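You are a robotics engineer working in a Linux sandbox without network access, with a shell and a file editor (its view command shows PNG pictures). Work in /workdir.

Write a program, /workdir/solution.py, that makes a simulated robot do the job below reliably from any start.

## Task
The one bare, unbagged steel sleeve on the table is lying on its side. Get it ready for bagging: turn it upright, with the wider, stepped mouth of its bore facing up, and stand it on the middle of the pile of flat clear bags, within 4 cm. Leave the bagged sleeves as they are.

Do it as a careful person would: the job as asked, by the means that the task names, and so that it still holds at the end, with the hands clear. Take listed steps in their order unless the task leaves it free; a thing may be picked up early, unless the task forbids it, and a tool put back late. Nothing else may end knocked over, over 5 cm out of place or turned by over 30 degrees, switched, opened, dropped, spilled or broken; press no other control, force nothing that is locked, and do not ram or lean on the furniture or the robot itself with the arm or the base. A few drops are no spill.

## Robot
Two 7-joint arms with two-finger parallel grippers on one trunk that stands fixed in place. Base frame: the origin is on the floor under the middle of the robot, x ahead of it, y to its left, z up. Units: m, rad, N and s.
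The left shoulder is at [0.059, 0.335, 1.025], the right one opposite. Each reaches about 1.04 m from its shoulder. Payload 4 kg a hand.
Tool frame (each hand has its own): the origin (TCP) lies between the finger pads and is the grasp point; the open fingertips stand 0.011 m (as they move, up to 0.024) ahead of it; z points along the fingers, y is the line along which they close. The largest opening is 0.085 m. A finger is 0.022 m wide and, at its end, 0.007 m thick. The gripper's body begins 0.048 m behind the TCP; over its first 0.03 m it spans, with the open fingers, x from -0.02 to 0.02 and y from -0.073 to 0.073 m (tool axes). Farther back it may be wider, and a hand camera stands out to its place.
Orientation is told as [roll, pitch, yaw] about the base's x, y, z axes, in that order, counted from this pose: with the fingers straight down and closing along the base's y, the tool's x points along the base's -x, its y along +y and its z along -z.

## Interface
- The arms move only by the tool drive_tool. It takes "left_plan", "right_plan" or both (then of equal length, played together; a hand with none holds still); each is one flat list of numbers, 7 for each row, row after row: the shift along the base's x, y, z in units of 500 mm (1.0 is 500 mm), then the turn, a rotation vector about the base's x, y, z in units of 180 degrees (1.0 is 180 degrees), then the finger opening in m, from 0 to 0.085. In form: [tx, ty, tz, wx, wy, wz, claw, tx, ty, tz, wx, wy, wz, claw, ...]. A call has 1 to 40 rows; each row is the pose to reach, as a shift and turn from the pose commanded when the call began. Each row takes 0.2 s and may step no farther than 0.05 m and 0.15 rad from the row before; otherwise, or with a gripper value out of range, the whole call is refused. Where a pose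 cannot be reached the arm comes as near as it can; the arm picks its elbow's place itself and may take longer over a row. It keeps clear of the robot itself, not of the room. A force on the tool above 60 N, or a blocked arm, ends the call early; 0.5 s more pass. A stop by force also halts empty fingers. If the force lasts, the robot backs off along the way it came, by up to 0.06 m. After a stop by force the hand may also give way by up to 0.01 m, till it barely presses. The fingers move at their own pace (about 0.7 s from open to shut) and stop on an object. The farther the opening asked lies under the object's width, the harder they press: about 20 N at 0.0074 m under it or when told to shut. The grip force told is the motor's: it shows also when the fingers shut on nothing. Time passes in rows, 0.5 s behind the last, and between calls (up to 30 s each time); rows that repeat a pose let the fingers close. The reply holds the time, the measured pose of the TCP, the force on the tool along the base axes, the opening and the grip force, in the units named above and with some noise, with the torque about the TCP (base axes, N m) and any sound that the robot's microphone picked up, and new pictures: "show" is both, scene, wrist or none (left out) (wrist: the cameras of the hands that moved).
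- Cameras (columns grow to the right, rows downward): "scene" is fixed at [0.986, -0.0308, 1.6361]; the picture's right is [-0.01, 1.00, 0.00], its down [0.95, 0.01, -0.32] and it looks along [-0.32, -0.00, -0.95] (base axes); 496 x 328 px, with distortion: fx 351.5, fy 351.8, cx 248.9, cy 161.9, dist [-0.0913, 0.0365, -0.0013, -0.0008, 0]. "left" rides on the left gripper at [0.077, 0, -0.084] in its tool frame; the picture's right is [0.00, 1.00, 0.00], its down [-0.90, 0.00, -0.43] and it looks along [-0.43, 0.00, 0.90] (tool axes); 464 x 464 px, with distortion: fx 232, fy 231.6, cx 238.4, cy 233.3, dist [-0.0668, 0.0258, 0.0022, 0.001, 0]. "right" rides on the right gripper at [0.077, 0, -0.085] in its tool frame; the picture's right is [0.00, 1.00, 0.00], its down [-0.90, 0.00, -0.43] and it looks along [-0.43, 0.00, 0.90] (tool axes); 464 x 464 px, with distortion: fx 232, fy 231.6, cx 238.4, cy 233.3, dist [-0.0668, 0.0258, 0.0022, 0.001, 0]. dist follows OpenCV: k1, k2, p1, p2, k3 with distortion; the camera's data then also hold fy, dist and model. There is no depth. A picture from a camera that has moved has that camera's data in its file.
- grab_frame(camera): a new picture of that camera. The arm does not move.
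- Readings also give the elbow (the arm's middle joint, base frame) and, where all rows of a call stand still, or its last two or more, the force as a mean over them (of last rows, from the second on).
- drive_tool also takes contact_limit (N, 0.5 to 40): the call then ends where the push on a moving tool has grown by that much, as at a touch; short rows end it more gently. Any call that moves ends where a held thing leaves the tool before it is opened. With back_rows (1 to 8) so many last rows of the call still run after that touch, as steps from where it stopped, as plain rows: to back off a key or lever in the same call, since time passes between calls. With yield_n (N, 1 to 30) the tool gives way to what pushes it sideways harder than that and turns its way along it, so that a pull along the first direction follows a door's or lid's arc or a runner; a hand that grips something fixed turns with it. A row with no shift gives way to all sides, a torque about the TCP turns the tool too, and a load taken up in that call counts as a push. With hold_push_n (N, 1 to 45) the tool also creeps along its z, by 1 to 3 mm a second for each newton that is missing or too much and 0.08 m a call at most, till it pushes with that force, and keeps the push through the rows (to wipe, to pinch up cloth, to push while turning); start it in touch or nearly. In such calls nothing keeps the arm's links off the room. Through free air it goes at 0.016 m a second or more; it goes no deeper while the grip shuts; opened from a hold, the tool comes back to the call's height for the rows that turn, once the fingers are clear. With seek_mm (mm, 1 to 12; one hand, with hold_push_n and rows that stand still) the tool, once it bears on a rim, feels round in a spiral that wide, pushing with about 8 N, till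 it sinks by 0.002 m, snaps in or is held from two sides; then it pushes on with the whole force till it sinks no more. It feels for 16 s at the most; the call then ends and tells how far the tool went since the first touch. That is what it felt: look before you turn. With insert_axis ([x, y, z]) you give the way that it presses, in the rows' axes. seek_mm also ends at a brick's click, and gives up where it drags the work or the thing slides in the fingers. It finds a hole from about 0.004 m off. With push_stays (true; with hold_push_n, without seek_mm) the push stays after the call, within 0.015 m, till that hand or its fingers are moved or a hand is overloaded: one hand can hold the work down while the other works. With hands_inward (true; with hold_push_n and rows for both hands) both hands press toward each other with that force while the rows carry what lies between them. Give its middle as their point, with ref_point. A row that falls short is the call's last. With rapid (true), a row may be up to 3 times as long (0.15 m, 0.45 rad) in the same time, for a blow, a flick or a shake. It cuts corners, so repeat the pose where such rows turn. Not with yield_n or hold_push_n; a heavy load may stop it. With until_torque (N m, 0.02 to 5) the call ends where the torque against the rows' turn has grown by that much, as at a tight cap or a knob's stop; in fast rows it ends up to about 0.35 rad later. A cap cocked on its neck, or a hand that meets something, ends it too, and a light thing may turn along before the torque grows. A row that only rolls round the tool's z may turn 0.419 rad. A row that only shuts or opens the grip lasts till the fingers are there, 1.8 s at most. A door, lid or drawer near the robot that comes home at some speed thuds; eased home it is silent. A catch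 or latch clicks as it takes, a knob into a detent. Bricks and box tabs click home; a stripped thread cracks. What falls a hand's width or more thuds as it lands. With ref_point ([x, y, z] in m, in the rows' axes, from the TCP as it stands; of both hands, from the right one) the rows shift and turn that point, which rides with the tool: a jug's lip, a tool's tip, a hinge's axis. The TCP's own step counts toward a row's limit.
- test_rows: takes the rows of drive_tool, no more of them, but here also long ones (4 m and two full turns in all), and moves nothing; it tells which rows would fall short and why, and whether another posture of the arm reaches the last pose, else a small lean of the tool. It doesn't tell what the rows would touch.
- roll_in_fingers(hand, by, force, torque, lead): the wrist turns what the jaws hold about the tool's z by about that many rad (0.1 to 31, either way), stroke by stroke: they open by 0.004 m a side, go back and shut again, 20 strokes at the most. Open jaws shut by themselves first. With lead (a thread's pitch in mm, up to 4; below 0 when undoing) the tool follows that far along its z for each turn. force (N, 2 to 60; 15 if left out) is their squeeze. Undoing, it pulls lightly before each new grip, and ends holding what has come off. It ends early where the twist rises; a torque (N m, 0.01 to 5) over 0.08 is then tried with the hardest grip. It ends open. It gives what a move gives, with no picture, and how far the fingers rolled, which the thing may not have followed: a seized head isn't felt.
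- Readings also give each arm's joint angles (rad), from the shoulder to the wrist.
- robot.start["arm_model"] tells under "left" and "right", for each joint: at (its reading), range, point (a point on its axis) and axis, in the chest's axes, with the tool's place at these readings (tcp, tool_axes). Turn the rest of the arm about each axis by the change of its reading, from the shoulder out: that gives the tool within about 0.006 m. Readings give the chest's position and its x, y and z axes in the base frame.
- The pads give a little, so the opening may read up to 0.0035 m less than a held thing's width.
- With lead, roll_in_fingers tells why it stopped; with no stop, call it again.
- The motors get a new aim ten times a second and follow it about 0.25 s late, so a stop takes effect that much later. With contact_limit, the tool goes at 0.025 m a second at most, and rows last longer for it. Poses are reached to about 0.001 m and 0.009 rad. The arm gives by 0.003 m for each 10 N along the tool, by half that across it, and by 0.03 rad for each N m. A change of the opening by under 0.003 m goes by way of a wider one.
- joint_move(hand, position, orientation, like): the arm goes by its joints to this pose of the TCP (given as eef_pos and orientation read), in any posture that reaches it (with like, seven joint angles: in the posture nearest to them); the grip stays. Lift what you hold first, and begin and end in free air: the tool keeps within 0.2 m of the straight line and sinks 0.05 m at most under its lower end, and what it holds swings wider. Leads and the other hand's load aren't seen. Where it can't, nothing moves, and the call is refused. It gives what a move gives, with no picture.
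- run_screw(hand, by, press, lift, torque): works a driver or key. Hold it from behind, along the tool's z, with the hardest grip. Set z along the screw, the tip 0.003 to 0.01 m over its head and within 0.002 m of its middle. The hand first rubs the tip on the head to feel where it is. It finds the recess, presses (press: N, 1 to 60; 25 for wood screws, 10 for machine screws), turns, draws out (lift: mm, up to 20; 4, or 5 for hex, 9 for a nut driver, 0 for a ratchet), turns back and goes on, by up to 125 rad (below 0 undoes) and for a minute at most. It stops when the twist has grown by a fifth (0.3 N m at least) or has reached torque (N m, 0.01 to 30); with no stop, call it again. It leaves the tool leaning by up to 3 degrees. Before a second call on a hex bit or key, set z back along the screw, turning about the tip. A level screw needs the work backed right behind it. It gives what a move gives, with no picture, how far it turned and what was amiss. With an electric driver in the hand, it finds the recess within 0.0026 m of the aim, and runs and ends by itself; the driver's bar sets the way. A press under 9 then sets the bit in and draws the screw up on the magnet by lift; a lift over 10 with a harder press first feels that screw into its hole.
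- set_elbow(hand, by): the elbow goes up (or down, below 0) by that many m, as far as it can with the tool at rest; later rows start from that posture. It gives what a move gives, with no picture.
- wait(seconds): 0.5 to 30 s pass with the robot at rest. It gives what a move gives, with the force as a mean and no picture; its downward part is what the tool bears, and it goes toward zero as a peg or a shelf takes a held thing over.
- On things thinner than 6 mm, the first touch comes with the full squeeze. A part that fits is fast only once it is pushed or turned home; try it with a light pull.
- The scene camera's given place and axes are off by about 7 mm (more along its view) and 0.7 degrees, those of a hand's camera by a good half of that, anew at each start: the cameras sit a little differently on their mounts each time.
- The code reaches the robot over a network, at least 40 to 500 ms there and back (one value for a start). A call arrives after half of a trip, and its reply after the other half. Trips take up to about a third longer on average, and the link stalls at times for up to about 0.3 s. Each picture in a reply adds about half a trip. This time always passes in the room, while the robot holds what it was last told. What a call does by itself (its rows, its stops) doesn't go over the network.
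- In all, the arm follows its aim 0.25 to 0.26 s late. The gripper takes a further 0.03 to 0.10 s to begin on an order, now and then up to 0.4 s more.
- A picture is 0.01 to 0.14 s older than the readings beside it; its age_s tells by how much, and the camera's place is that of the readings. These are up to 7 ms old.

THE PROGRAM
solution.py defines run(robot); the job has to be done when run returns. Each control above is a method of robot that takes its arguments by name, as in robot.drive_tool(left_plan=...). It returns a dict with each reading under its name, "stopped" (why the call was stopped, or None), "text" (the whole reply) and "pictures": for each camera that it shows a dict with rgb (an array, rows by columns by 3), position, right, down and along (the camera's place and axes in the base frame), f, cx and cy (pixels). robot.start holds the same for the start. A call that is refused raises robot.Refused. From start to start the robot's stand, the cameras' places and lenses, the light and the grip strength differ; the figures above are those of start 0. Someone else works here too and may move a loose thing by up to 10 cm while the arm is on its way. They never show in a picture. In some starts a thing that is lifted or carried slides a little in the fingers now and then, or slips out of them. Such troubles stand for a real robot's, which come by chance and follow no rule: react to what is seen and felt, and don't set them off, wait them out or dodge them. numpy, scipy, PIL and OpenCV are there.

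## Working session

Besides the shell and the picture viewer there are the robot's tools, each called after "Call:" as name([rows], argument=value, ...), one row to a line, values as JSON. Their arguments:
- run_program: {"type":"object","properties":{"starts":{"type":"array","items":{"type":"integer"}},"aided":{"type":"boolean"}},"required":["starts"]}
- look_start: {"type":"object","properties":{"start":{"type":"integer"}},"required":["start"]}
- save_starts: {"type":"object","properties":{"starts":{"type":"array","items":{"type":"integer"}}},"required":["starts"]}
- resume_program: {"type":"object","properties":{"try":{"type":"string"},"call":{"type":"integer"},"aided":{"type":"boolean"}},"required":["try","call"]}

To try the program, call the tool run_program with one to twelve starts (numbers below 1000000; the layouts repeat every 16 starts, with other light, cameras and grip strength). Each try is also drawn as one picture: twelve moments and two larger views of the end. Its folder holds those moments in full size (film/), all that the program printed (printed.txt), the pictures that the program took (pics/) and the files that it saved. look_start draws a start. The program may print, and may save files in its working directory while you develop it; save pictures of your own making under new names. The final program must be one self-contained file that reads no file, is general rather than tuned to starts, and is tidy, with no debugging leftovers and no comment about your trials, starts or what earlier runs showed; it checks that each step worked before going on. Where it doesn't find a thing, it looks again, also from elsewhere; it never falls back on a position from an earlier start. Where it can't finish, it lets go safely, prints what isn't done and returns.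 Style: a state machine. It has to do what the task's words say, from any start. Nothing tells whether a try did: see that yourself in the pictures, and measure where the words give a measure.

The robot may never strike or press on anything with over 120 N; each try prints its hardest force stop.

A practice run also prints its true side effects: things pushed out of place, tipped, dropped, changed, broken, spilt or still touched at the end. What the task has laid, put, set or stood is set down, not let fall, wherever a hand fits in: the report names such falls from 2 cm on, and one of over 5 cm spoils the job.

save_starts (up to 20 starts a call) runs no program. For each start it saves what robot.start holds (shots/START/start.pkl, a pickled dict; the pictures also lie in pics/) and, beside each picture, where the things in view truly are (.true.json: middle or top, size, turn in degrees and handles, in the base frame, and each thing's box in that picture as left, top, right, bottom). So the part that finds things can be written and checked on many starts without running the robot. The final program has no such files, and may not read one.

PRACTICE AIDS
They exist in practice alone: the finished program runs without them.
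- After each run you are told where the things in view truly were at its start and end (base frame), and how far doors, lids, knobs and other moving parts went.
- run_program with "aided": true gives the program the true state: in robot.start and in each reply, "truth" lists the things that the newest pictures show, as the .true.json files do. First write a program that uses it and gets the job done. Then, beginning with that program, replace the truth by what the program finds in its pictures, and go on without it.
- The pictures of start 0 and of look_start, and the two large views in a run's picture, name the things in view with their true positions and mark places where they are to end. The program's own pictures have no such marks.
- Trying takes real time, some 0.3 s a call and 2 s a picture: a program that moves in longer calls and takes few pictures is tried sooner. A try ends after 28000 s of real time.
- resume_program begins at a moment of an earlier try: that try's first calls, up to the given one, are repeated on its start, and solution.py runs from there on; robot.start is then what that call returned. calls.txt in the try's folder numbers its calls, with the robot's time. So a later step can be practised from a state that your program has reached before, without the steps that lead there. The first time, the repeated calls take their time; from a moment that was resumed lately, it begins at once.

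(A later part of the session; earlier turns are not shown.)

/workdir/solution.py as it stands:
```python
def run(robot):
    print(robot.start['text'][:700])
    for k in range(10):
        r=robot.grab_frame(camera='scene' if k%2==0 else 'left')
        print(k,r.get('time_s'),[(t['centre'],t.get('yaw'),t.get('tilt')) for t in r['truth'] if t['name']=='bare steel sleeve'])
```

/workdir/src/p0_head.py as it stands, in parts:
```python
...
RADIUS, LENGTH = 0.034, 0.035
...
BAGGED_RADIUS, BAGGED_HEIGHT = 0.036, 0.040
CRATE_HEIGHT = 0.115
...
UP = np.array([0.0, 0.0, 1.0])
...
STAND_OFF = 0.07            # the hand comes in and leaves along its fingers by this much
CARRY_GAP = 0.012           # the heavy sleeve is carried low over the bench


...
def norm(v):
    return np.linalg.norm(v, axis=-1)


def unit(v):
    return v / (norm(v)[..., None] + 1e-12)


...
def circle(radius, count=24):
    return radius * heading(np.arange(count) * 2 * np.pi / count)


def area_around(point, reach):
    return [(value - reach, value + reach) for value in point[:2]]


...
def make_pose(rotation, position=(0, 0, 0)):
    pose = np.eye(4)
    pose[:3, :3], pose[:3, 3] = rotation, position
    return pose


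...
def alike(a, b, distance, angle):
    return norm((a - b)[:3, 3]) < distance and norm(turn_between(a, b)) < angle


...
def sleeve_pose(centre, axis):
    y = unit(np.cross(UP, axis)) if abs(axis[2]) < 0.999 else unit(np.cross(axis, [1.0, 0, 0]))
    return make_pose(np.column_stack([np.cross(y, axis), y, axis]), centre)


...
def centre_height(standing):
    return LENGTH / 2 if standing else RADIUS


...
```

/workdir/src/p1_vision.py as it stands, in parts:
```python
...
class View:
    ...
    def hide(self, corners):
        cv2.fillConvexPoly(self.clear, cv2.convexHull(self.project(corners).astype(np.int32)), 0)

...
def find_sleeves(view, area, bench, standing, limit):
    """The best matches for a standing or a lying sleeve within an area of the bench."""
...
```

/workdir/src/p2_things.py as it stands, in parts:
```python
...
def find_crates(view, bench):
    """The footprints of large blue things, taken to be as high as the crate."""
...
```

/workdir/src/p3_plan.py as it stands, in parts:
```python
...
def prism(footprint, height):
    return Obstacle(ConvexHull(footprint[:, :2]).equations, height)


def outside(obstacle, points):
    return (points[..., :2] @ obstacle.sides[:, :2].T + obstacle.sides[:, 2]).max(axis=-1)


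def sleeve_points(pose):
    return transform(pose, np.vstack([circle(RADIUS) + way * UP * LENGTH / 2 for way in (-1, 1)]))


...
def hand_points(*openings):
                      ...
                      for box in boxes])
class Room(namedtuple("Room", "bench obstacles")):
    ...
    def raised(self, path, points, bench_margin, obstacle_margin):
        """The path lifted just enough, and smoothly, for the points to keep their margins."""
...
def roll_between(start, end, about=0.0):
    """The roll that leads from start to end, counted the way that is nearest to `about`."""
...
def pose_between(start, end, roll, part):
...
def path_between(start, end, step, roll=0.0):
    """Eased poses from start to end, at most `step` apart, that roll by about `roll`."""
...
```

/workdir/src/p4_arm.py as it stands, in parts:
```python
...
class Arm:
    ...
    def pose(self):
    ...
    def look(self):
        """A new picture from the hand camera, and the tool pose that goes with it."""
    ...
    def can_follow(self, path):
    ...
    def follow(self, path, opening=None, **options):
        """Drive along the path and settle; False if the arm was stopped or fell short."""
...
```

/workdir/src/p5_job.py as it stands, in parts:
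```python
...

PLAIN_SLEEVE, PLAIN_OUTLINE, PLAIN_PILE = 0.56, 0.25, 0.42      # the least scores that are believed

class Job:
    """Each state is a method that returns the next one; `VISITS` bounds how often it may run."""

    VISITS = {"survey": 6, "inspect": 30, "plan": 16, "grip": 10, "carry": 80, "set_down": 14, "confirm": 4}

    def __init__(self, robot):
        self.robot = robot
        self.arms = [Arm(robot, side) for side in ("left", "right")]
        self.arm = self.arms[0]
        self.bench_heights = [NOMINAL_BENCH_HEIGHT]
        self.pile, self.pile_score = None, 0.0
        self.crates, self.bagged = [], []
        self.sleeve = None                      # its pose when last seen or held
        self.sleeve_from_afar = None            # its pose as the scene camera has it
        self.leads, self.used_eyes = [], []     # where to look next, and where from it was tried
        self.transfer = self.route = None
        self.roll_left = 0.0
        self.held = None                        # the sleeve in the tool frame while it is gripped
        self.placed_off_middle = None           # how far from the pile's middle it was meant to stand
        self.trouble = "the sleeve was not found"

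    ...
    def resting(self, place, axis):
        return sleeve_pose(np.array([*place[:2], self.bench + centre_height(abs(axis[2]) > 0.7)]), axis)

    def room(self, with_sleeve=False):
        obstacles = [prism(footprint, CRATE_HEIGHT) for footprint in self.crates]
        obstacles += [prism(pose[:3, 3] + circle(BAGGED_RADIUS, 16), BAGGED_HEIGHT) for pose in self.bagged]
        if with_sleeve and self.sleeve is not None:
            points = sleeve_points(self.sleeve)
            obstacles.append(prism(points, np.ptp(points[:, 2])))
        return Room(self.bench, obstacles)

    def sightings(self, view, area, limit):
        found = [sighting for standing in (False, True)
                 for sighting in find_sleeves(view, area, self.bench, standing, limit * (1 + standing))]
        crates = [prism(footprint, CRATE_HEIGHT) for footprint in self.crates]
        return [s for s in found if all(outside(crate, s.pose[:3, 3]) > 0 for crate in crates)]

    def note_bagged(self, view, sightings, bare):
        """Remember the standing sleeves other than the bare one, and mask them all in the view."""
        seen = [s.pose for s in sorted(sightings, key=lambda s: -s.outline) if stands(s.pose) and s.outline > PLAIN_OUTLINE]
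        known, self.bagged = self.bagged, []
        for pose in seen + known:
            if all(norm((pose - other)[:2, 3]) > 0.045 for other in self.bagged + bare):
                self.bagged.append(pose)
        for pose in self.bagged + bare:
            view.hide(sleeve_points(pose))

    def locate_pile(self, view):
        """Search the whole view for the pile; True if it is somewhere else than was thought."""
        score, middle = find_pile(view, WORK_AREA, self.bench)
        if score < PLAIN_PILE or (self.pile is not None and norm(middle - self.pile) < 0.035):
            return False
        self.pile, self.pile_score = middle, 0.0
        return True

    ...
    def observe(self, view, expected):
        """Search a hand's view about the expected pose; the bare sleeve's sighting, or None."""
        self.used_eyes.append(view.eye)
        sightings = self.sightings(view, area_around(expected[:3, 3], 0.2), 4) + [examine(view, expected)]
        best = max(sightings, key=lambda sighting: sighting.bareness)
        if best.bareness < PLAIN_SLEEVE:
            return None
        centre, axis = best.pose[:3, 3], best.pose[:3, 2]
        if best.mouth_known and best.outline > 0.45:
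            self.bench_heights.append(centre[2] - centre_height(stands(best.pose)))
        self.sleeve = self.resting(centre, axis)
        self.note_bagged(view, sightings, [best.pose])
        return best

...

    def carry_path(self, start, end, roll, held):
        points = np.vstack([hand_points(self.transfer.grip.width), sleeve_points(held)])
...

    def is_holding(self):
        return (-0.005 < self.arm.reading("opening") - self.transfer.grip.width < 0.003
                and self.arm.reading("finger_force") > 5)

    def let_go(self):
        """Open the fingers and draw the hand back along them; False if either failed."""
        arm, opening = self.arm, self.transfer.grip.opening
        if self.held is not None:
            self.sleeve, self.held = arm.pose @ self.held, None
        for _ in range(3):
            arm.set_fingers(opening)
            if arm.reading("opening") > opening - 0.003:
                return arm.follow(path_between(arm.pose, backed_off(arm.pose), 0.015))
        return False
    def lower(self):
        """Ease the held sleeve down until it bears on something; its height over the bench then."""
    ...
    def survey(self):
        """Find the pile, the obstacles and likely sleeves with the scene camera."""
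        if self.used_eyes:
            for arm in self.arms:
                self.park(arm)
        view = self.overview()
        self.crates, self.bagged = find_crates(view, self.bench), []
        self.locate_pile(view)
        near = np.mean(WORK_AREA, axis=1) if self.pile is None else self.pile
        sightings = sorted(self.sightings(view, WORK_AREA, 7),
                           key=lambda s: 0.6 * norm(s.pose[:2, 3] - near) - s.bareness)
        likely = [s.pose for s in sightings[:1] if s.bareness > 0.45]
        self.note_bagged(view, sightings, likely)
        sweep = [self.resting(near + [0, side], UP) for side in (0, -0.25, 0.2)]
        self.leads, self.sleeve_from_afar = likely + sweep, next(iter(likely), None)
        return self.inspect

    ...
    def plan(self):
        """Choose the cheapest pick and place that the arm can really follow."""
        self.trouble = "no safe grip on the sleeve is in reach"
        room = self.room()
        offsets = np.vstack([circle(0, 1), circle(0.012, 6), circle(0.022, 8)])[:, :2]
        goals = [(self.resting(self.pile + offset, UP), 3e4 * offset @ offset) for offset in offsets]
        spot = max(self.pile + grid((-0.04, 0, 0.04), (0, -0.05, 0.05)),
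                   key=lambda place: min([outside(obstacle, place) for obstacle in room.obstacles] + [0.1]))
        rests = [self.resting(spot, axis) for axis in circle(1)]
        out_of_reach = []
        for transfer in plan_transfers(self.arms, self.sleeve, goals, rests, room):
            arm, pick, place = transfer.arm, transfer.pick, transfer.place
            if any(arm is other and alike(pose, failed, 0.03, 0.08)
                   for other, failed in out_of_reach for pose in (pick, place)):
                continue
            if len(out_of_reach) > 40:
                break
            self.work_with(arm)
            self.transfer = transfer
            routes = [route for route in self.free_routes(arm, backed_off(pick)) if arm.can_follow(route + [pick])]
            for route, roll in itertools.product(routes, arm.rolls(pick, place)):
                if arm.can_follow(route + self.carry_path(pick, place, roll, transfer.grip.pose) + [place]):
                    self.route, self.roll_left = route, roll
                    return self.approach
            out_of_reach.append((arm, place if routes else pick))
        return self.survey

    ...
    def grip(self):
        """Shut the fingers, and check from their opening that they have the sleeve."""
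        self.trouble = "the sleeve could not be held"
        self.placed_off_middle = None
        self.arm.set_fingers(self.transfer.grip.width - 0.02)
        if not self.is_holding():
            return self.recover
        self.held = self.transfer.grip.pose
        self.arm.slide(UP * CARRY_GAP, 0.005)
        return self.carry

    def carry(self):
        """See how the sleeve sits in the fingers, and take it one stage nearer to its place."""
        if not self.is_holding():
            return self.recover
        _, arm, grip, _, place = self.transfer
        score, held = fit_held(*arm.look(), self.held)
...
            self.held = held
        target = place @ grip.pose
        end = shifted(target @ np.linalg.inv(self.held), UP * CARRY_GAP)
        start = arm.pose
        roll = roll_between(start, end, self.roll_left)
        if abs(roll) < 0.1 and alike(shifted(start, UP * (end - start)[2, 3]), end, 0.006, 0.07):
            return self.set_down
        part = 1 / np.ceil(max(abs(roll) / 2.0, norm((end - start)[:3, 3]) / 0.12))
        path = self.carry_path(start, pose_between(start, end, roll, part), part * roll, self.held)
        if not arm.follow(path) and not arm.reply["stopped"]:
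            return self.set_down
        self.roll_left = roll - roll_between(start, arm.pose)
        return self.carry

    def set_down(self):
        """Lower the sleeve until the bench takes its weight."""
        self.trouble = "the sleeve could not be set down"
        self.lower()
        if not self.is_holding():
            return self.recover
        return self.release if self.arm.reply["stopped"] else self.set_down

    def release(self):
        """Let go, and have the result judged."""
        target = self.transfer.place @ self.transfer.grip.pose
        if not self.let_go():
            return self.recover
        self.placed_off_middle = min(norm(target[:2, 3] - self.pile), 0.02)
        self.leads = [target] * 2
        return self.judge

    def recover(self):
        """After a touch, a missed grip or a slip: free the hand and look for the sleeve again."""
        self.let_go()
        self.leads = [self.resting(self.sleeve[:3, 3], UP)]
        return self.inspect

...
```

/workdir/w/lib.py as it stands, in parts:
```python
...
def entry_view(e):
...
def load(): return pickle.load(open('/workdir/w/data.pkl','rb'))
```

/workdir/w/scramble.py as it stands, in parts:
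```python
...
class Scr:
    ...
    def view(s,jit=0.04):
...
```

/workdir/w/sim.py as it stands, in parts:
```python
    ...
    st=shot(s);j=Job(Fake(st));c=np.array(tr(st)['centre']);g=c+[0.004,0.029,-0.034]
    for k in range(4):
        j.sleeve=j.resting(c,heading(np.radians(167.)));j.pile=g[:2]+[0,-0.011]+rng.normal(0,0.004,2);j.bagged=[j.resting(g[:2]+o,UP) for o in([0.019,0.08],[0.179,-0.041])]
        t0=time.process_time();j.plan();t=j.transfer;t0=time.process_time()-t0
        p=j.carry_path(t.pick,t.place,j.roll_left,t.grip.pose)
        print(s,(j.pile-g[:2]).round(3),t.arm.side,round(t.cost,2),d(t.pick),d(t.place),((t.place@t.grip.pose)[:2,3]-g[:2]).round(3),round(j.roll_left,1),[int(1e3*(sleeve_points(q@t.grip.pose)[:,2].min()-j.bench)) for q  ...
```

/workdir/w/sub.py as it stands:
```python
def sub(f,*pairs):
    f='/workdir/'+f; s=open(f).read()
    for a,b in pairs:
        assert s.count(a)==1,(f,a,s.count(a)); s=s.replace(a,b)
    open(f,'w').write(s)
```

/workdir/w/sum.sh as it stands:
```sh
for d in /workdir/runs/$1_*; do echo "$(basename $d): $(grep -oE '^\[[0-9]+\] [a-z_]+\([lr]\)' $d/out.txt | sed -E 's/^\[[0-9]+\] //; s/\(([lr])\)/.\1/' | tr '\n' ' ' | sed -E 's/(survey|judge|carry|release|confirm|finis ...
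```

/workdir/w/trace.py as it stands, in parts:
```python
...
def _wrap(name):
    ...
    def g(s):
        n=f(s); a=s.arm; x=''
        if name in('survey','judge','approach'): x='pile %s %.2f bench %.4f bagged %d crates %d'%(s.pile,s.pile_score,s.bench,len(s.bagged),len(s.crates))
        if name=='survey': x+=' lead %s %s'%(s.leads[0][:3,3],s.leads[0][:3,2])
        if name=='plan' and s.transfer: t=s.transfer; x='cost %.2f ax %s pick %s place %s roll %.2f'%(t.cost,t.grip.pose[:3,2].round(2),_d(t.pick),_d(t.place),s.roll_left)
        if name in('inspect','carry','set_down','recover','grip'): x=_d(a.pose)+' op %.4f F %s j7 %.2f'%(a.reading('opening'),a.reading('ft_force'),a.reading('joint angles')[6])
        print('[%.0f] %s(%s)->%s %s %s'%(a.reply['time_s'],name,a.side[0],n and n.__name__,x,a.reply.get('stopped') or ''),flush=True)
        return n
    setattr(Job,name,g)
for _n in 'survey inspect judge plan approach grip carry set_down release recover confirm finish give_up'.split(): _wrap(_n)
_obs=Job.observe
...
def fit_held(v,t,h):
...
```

```bash
cd /workdir/w && export OMP_NUM_THREADS=1 && cat > t1.py <<'EOF'
from lib import *
from multiprocessing import Pool
cv2.setNumThreads(1)
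TRUE=np.array([[0.891,0.168],[1.051,0.047],[1.092,-0.048],[1.122,0.026],[1.125,0.105],[1.132,0.188],[1.16,-0.085],[1.187,0.065]])-[0.868,0.059]
def work(a):
    s,c,k=a;e=pickle.load(open(f'../runs/009_start{s}/log.pkl','rb'))[k];v=entry_view(e);out=[]
    for f in find_sleeves(v,area_around(c,0.2),0.767,True,8):
        p=f.pose[:3,3]
        if f.outline>0.25 and norm(p[:2]-c)>0.045: out.append((s,k,f.outline,unit(p-v.eye)[2],p[2]-0.7845,norm(TRUE+c-p[:2]).min()))
    return out
A,B=np.array([0.868,0.059]),np.array([0.818,0.009])
R=np.array(sum(Pool(2).map(work,[(s,c,k) for s,c in((103,A),(106,A),(108,A),(110,A),(109,B),(111,B),(114,B)) for k in(0,1)]),[]))
print('good',len(R[R[:,5]<0.012]),np.percentile(R[R[:,5]<0.012][:,3:5],[0,50,100],axis=0).T)
print(R[R[:,5]>=0.012])
EOF
python3 t1.py
```

```text
good 26 [[-0.716 -0.487 -0.177]
 [-0.002  0.001  0.007]]
[[103.      1.      0.257  -0.238   0.      0.077]
 [103.      1.      0.259  -0.306  -0.012   0.105]
 [103.      1.      0.257  -0.238   0.      0.077]
 [103.      1.      0.281  -0.348  -0.024   0.104]
 [106.      1.      0.265  -0.199   0.      0.021]
 [106.      1.      0.284  -0.339  -0.023   0.1  ]
 [106.      1.      0.264  -0.199   0.      0.021]
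 [108.      0.      0.39   -0.465   0.007   0.015]
 [108.      0.      0.389  -0.465   0.007   0.015]
 [108.      0.      0.274  -0.424  -0.      0.016]
 [108.      1.      0.273  -0.312  -0.013   0.103]
 [108.      1.      0.316  -0.355  -0.028   0.1  ]
 [110.      0.      0.373  -0.494  -0.01    0.013]
 [110.      0.      0.303  -0.509  -0.002   0.016]
 [110.      0.      0.256  -0.444   0.006   0.03 ]
 [110.      1.      0.255  -0.4     0.013   0.078]
 [109.      1.      0.341  -0.441  -0.009   0.129]
 [111.      0.      0.344  -0.492   0.009   0.029]
 [111.      0.      0.273  -0.433   0.007   0.031]
 [111.      1.      0.26   -0.323  -0.016   0.116]
 [114.      0.      0.354  -0.497   0.009   0.016]
 [114.      0.      0.268  -0.445   0.01    0.033]
 [114.      1.      0.372  -0.42    0.001   0.124]
 [114.      1.      0.271  -0.396  -0.02    0.077]
 [114.      1.      0.258  -0.502  -0.029   0.126]]
```

```bash
cd /workdir/w && python3 - <<'EOF'
from sub import sub
s=open('/workdir/src/p5_job.py').read()
def between(a,b): return s[s.index(a):s.index(b)]
sub('src/p5_job.py',
(between("    def sightings(","    def locate_pile("),'''    def sightings(self, view, area, limit):
        found = [sighting for standing in (False, True)
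                 for sighting in find_sleeves(view, area, self.bench, standing, limit)]
        return [s for s in found if all(outside(crate, s.pose[:3, 3]) > 0 for crate in self.crates)]

    def note_bagged(self, view, area, bare):
        """Remember the standing sleeves other than the `bare` ones, and mask them all in the view."""
        for pose in bare:
            view.hide(sleeve_points(pose))
        seen = []
        if view.eye[2] > self.bench + 0.15:     # from lower down, glints on the film look like rims
            sightings = sorted(find_sleeves(view, area, self.bench, True, 12), key=lambda s: -s.outline)
            seen = [s.pose for s in sightings if s.outline > PLAIN_OUTLINE
                    and abs(s.pose[2, 3] - self.bench - LENGTH / 2) < 0.012]
        known, self.bagged = self.bagged, []
        for pose in seen + known:
            if all(norm((pose - other)[:2, 3]) > 0.045 for other in self.bagged + bare):
                self.bagged.append(pose)
                view.hide(sleeve_points(pose))

'''),
("""        obstacles = [prism(footprint, CRATE_HEIGHT) for footprint in self.crates]
        obstacles += [prism(pose[:3, 3] + circle(BAGGED_RADIUS, 16), BAGGED_HEIGHT) for pose in self.bagged]
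""","""        obstacles = self.crates + [prism(pose[:3, 3] + circle(BAGGED_RADIUS, 16), BAGGED_HEIGHT)
                                   for pose in self.bagged]
"""),
("        self.crates, self.bagged = find_crates(view, self.bench), []\n","        self.crates = [prism(footprint, CRATE_HEIGHT) for footprint in find_crates(view, self.bench)]\n"),
("        self.note_bagged(view, sightings, likely)\n","        self.bagged = []\n        self.note_bagged(view, area_around(near, 0.3), likely)\n"),
("sweep = [self.resting(near + [0, side], UP) for side in (0, -0.25, 0.2)]","sweep = [self.resting(near + offset, UP) for offset in ((0, 0), (0.05, -0.3), (0, 0.15))]"),
("area_around(expected[:3, 3], 0.2), 4)","area_around(expected[:3, 3], 0.22), 6)"),
("self.note_bagged(view, sightings, [best.pose])","self.note_bagged(view, area_around(centre, 0.22), [best.pose])"),
("0.56, 0.25, 0.42","0.56, 0.27, 0.42"),
("        self.roll_left = 0.0\n","        self.roll, self.stages = 0.0, []        # the carry's whole roll, and its (tool pose, roll) to come\n"),
(between("    def carry_path(","    def is_holding("),'''    def carry_path(self, start, end, roll, held):
        points = np.vstack([hand_points(self.transfer.grip.width), sleeve_points(held)])
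        return self.room().raised([start] + path_between(start, end, 0.02, roll), points, CARRY_GAP, 0.005)

    def carry_stages(self, roll):
        """The carry's path and its two stages, split at the stop that lets the sleeve stay lowest."""
        _, _, grip, pick, place = self.transfer
        options = []
        for part, detour in itertools.product((0.5, 0, 1), [np.zeros(3), *circle(0.025, 6), *circle(0.06, 6)]):
            stop = make_pose(pose_between(pick, place, roll, part)[:3, :3], (pick + place)[:3, 3] / 2 + detour)
            stages = [(stop, part * roll), (place, (1 - part) * roll)]
            path = self.carry_path(pick, *stages[0], grip.pose) + self.carry_path(stop, *stages[1], grip.pose)
            height = max(pose[2, 3] for pose in path)
            options.append((height + 0.2 * norm(detour) + 0.015 * abs(part - 0.5), path, stages))
        return min(options, key=lambda option: option[0])[1:]

'''),
("""                if arm.can_follow(route + self.carry_path(pick, place, roll, transfer.grip.pose) + [place]):
                    self.route, self.roll_left = route, roll
""","""                path, self.stages = self.carry_stages(roll)
                if arm.can_follow(route + path + [place]):
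                    self.route, self.roll = route, roll
"""),
("self.transfer.grip.width - 0.02)","self.transfer.grip.width - SQUEEZE)"),
(between("    def carry(self","    def release("),'''    def carry(self):
        """See how the sleeve sits in the fingers, and take it one stage nearer to its place."""
        if not self.is_holding():
            return self.recover
        _, arm, grip, _, place = self.transfer
        score, held = fit_held(*arm.look(), self.held)
        if score > 0.5 and not alike(held, self.held, 0.004, 0.1):
            self.held, self.stages = held, self.stages or [(place, 0.0)]
        if not self.stages:
            return self.set_down
        stop, roll = self.stages.pop(0)
        if arm.follow(self.carry_path(arm.pose, stop @ grip.pose @ np.linalg.inv(self.held), roll, self.held)):
            return self.carry
        return self.put_back if self.is_holding() else self.recover

    def put_back(self):
        """The way or the place is blocked: return the sleeve to where it was picked up."""
        self.trouble = "the way to the pile's middle is blocked"
        pick = self.transfer.pick
        if self.transfer.place is pick:
            return self.give_up
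        self.transfer = self.transfer._replace(place=pick)
        self.stages = [(pick, -roll_between(pick, self.arm.pose, self.roll / 2))]
        return self.carry

    def set_down(self):
        """Lower the sleeve until the bench takes its weight."""
        self.trouble = "the sleeve could not be set down"
        height = self.lower()
        if not self.is_holding():
            return self.recover
        if not self.arm.reply["stopped"]:
            return self.set_down
        return self.release if height < 0.025 else self.put_back

'''),
("        self.leads = [self.resting(self.sleeve[:3, 3], UP)]\n","        self.leads = [self.resting(self.sleeve[:3, 3], self.sleeve[:3, 2])]\n"),
("""        return sleeve_pose(np.array([*place[:2], self.bench + centre_height(abs(axis[2]) > 0.7)]), axis)
""","""        \"\"\"The pose in which a sleeve with about this axis comes to rest at a place.\"\"\"
        standing = abs(axis[2]) > 0.5
        return sleeve_pose(np.array([*place[:2], self.bench + centre_height(standing)]),
                           unit(axis * (UP if standing else 1 - UP)))
"""),
('"survey": 6, "inspect": 30, "plan": 16, "grip": 10, "carry": 80','"survey": 5, "inspect": 30, "plan": 16, "grip": 10, "carry": 50'))
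sub('src/p0_head.py',("CARRY_GAP = 0.012           # the heavy sleeve is carried low over the bench\n","CARRY_GAP = 0.007           # the sleeve is carried low, so that it cannot fall far and roll away\nSQUEEZE = 0.009             # the fingers are told to shut by this much under the sleeve's width\n"))
sub('w/trace.py',("s.roll_left","s.roll"),("recover confirm","put_back recover confirm"))
EOF
cd .. && cat src/p[0-9]_*.py w/trace.py > solution.py && python3 -B -c "import solution" && cd w && sed -i 's/p=j.carry_path(t.pick,t.place,j.roll_left,t.grip.pose)/p=j.carry_stages(j.roll)[0]/; s/j.roll_left/j.roll/; s/range(4)/range(2)/' sim.py && OMP_NUM_THREADS=1 python3 sim.py
```

```text
0 [ 0.001 -0.012] right 1.47 [-6. 45. 16.] [ 45.  45. 135.] [ 0.001 -0.012] 2.1 [8, 10, 14, 16, 14, 15, 14, 13, 9, 7] 1.7
0 [ 0.003 -0.011] right 1.5 [-6. 45. 16.] [ 45.  45. 135.] [ 0.003 -0.011] 2.1 [8, 10, 14, 16, 14, 15, 14, 13, 9, 7] 1.7
1 [-0.002 -0.01 ] left 1.98 [-13.  35.  13.] [ 30.  55. 150.] [-0.002 -0.01 ] -3.9 [8, 7, 9, 12, 16, 17, 19, 17, 16, 15, 16, 16, 15, 11, 9, 9] 2.0
1 [ 0.005 -0.007] right 2.94 [-6. 45. 16.] [ 45.  45. 135.] [ 0.005 -0.007] 2.1 [8, 10, 14, 16, 14, 15, 14, 13, 9, 7] 1.7
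2 [-0.003 -0.016] right 0.75 [-13.  35.  13.] [ 45.  55. 135.] [-0.003 -0.016] 2.1 [8, 7, 13, 17, 16, 14, 15, 14, 15, 10, 7, 7] 1.8
2 [-0.002 -0.011] right 0.75 [-13.  35.  13.] [ 45.  55. 135.] [-0.002 -0.011] 2.1 [8, 7, 13, 17, 16, 14, 15, 14, 15, 10, 7, 7] 1.8
```

Call:
run_program(starts=[108,109,110,103,21,19])

```text
start 108: the program ran to its end; ended at 74 s after 33 calls; force stops 0; side effects: none; picture: runs/011_start108/film.png
truly, at the start (base frame, m): bare steel sleeve middle [0.868, 0.059, 0.802], turned -103.0 degrees; pile of clear bags top [0.872, 0.088, 0.768], turned -96.0 degrees; bagged steel sleeve middle [0.846, 0.444, 0.804], turned -160.0 degrees; bagged steel sleeve middle [0.834, 0.479, 0.804], turned 20.0 degrees; bagged steel sleeve middle [0.859, 0.41, 0.804], turned -128.0 degrees; bagged steel sleeve middle [0.821, 0.513, 0.804], turned 52.0 degrees; bagged steel sleeve middle [0.872, 0.376, 0.804], turned -160.0 degrees; bagged steel sleeve middle [0.808, 0.547, 0.804], turned -160.0 degrees; bagged steel sleeve middle [0.884, 0.341, 0.804], turned -160.0 degrees; bagged steel sleeve middle [0.891, 0.168, 0.785], turned -90.0 degrees; bagged steel sleeve middle [0.913, 0.47, 0.804], turned 20.0 degrees; bagged steel sleeve middle [0.9, 0.504, 0.804], turned 20.0 degrees; bagged steel sleeve middle [0.925, 0.435, 0.804], turned 20.0 degrees; bagged steel sleeve middle [0.887, 0.538, 0.804], turned -160.0 degrees; bagged steel sleeve middle [0.938, 0.401, 0.804], turned -160.0 degrees; bagged steel sleeve middle [0.875, 0.573, 0.804], turned 20.0 degrees
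truly, at the end (base frame, m): bare steel sleeve middle [0.868, 0.077, 0.786], turned 141.0 degrees; pile of clear bags top [0.872, 0.088, 0.768], turned -96.0 degrees; counter's clear key middle [0.753, -0.428, 0.794], slid to -0.0 (shut 0.0, open 0.002); counter's plus key middle [0.753, -0.462, 0.794], slid to -0.0 (shut 0.0, open 0.002); piece counter middle [0.775, -0.445, 0.779], turned -90.0 degrees
truly, parts that move: counter's clear key slides from 0 (shut) to 2 (open) mm: -0 at the start, -0 to -0 on the way, -0 at the end; counter's plus key slides from 0 (shut) to 2 (open) mm: -0 at the start, -0 to -0 on the way, -0 at the end

start 109: the program ran to its end; ended at 68 s after 29 calls; force stops 0; side effects: none; picture: runs/011_start109/film.png
truly, at the start (base frame, m): bare steel sleeve middle [0.818, 0.009, 0.802], turned -103.0 degrees; pile of clear bags top [0.822, 0.038, 0.768], turned -96.0 degrees; bagged steel sleeve middle [0.841, 0.118, 0.785], turned -90.0 degrees; flat clear bag middle [0.823, 0.039, 0.766]; counter's clear key middle [0.703, -0.478, 0.794], slid to -0.0 (shut 0.0, open 0.002); flat clear bag middle [0.82, 0.017, 0.768]; flat clear bag middle [0.818, 0.006, 0.767]; counter's plus key middle [0.703, -0.512, 0.794], slid to -0.0 (shut 0.0, open 0.002); piece counter middle [0.725, -0.495, 0.779], turned -90.0 degrees; bagged steel sleeve middle [0.901, 0.316, 0.804], turned 20.0 degrees; bagged steel sleeve middle [0.888, 0.351, 0.804], turned -160.0 degrees
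truly, at the end (base frame, m): bare steel sleeve middle [0.817, 0.028, 0.786], turned 139.0 degrees; pile of clear bags top [0.822, 0.038, 0.768], turned -96.0 degrees; counter's clear key middle [0.703, -0.478, 0.794], slid to -0.0 (shut 0.0, open 0.002); counter's plus key middle [0.703, -0.512, 0.794], slid to -0.0 (shut 0.0, open 0.002); piece counter middle [0.725, -0.495, 0.779], turned -90.0 degrees
truly, parts that move: counter's clear key slides from 0 (shut) to 2 (open) mm: -0 at the start, -0 to -0 on the way, -0 at the end; counter's plus key slides from 0 (shut) to 2 (open) mm: -0 at the start, -0 to -0 on the way, -0 at the end

start 110: the program ran to its end; ended at 205 s after 98 calls; force stops 0; side effects: none; picture: runs/011_start110/film.png
truly, at the start (base frame, m): bare steel sleeve middle [0.868, 0.059, 0.802], turned -103.0 degrees; pile of clear bags top [0.872, 0.088, 0.768], turned -96.0 degrees; counter's clear key middle [0.753, -0.428, 0.794], slid to -0.0 (shut 0.0, open 0.002); counter's plus key middle [0.753, -0.462, 0.794], slid to -0.0 (shut 0.0, open 0.002); piece counter middle [0.775, -0.445, 0.779], turned -90.0 degrees
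truly, at the end (base frame, m): bare steel sleeve middle [0.869, 0.08, 0.786], turned 167.0 degrees; pile of clear bags top [0.872, 0.088, 0.768], turned -96.0 degrees; counter's clear key middle [0.753, -0.428, 0.794], slid to -0.0 (shut 0.0, open 0.002); counter's plus key middle [0.753, -0.462, 0.794], slid to -0.0 (shut 0.0, open 0.002); piece counter middle [0.775, -0.445, 0.779], turned -90.0 degrees
truly, parts that move: counter's clear key slides from 0 (shut) to 2 (open) mm: -0 at the start, -0 to -0 on the way, -0 at the end; counter's plus key slides from 0 (shut) to 2 (open) mm: -0 at the start, -0 to -0 on the way, -0 at the end

start 103: the program ran to its end; ended at 83 s after 36 calls; force stops 0; side effects: none; picture: runs/011_start103/film.png
truly, at the start (base frame, m): bare steel sleeve middle [0.868, 0.059, 0.802], turned -103.0 degrees; pile of clear bags top [0.872, 0.088, 0.768], turned -96.0 degrees; bagged steel sleeve middle [0.885, 0.341, 0.804], turned -160.0 degrees; bagged steel sleeve middle [0.891, 0.168, 0.785], turned -90.0 degrees; counter's clear key middle [0.753, -0.428, 0.794], slid to -0.0 (shut 0.0, open 0.002); flat clear bag middle [0.868, 0.056, 0.767]; flat clear bag middle [0.87, 0.067, 0.768]; flat clear bag middle [0.873, 0.089, 0.766]; bagged steel sleeve middle [0.926, 0.435, 0.804], turned 20.0 degrees; counter's plus key middle [0.753, -0.462, 0.794], slid to -0.0 (shut 0.0, open 0.002); bagged steel sleeve middle [0.951, 0.366, 0.804], turned 20.0 degrees; piece counter middle [0.775, -0.445, 0.779], turned -90.0 degrees
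truly, at the end (base frame, m): bare steel sleeve middle [0.867, 0.077, 0.786], turned 144.0 degrees; pile of clear bags top [0.872, 0.088, 0.768], turned -96.0 degrees; counter's clear key middle [0.753, -0.428, 0.794], slid to -0.0 (shut 0.0, open 0.002); counter's plus key middle [0.753, -0.462, 0.794], slid to -0.0 (shut 0.0, open 0.002); piece counter middle [0.775, -0.445, 0.779], turned -90.0 degrees
truly, parts that move: counter's clear key slides from 0 (shut) to 2 (open) mm: -0 at the start, -0 to -0 on the way, -0 at the end; counter's plus key slides from 0 (shut) to 2 (open) mm: -0 at the start, -0 to -0 on the way, -0 at the end

start 21: the program ran to its end; ended at 74 s after 31 calls; force stops 0; side effects: none; picture: runs/011_start21/film.png
truly, at the start (base frame, m): bare steel sleeve middle [0.818, 0.009, 0.802], turned -103.0 degrees; pile of clear bags top [0.822, 0.038, 0.768], turned -96.0 degrees; bagged steel sleeve middle [0.822, 0.326, 0.804], turned -160.0 degrees; bagged steel sleeve middle [0.834, 0.291, 0.804], turned -160.0 degrees; bagged steel sleeve middle [0.809, 0.36, 0.804], turned -128.0 degrees; bagged steel sleeve middle [0.796, 0.394, 0.804], turned -160.0 degrees; counter's clear key middle [0.703, -0.478, 0.794], slid to -0.0 (shut 0.0, open 0.002); bagged steel sleeve middle [0.784, 0.429, 0.804], turned 20.0 degrees; bagged steel sleeve middle [0.841, 0.118, 0.785], turned -90.0 degrees; bagged steel sleeve middle [0.771, 0.463, 0.804], turned 52.0 degrees; counter's plus key middle [0.703, -0.512, 0.794], slid to -0.0 (shut 0.0, open 0.002); flat clear bag middle [0.823, 0.039, 0.766]; piece counter middle [0.725, -0.495, 0.779], turned -90.0 degrees; bagged steel sleeve middle [0.758, 0.497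, 0.804], turned -160.0 degrees; flat clear bag middle [0.82, 0.017, 0.768]; flat clear bag middle [0.818, 0.006, 0.767]
truly, at the end (base frame, m): bare steel sleeve middle [0.821, 0.029, 0.786], turned 141.0 degrees; pile of clear bags top [0.822, 0.038, 0.768], turned -96.0 degrees; counter's clear key middle [0.703, -0.478, 0.794], slid to -0.0 (shut 0.0, open 0.002); counter's plus key middle [0.703, -0.512, 0.794], slid to -0.0 (shut 0.0, open 0.002); piece counter middle [0.725, -0.495, 0.779], turned -90.0 degrees; bagged steel sleeve middle [0.771, 0.463, 0.804], turned 52.0 degrees; bagged steel sleeve middle [0.784, 0.429, 0.804], turned 20.0 degrees; bagged steel sleeve middle [0.758, 0.497, 0.804], turned -160.0 degrees; bagged steel sleeve middle [0.796, 0.394, 0.804], turned -160.0 degrees; bagged steel sleeve middle [0.809, 0.36, 0.804], turned -128.0 degrees; bagged steel sleeve middle [0.822, 0.326, 0.804], turned -160.0 degrees
truly, parts that move: counter's clear key slides from 0 (shut) to 2 (open) mm: -0 at the start, -0 to -0 on the way, -0 at the end; counter's plus key slides from 0 (shut) to 2 (open) mm: -0 at the start, -0 to -0 on the way, -0 at the end

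start 19: the program ran to its end; ended at 204 s after 128 calls; force stops 0; side effects: none; picture: runs/011_start19/film.png
truly, at the start (base frame, m): bare steel sleeve middle [0.868, 0.009, 0.802], turned -103.0 degrees; bagged steel sleeve middle [0.846, 0.394, 0.804], turned -160.0 degrees; bagged steel sleeve middle [0.834, 0.429, 0.804], turned 20.0 degrees; bagged steel sleeve middle [0.859, 0.36, 0.804], turned -128.0 degrees; bagged steel sleeve middle [0.821, 0.463, 0.804], turned 52.0 degrees; bagged steel sleeve middle [0.872, 0.326, 0.804], turned -160.0 degrees; bagged steel sleeve middle [0.808, 0.497, 0.804], turned -160.0 degrees; bagged steel sleeve middle [0.884, 0.291, 0.804], turned -160.0 degrees
truly, at the end (base frame, m): bare steel sleeve middle [0.865, 0.02, 0.786], turned -123.0 degrees; pile of clear bags top [0.872, 0.038, 0.768], turned -96.0 degrees; counter's clear key middle [0.753, -0.478, 0.794], slid to -0.0 (shut 0.0, open 0.002); counter's plus key middle [0.753, -0.512, 0.794], slid to -0.0 (shut 0.0, open 0.002); piece counter middle [0.775, -0.495, 0.779], turned -90.0 degrees
truly, parts that move: counter's clear key slides from 0 (shut) to 2 (open) mm: -0 at the start, -0 to -0 on the way, -0 at the end; counter's plus key slides from 0 (shut) to 2 (open) mm: -0 at the start, -0 to -0 on the way, -0 at the end
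```

```bash
cd /workdir && bash w/sum.sh 011 | uniq | cut -c1-300
```

```text
011_start103: survey inspect.l judge plan approach grip.r carry carry carry set_down release judge confirm finish  cannot=4
    held 0.84 6.9 0.  6.6 0.0
011_start108: survey inspect.l judge plan approach grip.r carry carry carry set_down release judge confirm finish  cannot=2
011_start109: survey inspect.l judge plan approach grip.r carry carry carry set_down release judge confirm finish  cannot=0
011_start110: survey inspect.l judge plan approach grip.r carry recover.r inspect.l judge plan approach grip.r carry carry carry set_down release judge inspect.r judge plan approach grip.r carry carry carry set_down release judge inspect.r judge confirm finish  cannot=15
    short right [0.867 0.072 0.82 ] a/t/r [16. 43. 79.] at [0.869 0.071 0.828] a/t/r [13. 44. 71.] stopped in row 14 (right hand): the held thing left the tool; the commanded pose is now the measured one [0.461, 1.271, -
[59] carry(r)->recover [0.869 0.071 0.828] a/t/r [13. 44. 71.] op 0.0594 F [1.3, 0.1, 0.0] j7 0.92 stopped in row 14 (right hand): the held thing left the tool; the commanded pose is now the measured one
011_start19: survey inspect.l judge plan approach grip.r carry carry recover.r inspect.r judge plan approach grip.l carry carry carry set_down release judge inspect.l judge plan approach grip.r carry carry carry set_down release judge inspect.r judge confirm finish  cannot=43
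    saw None
    held 0.38 -12.3  -0.1 -23.7 0.0
    held 0.34 2.  0.7 5.8 0.0
011_start21: survey inspect.l judge plan approach grip.r carry carry carry carry set_down release judge confirm finish  cannot=0
```

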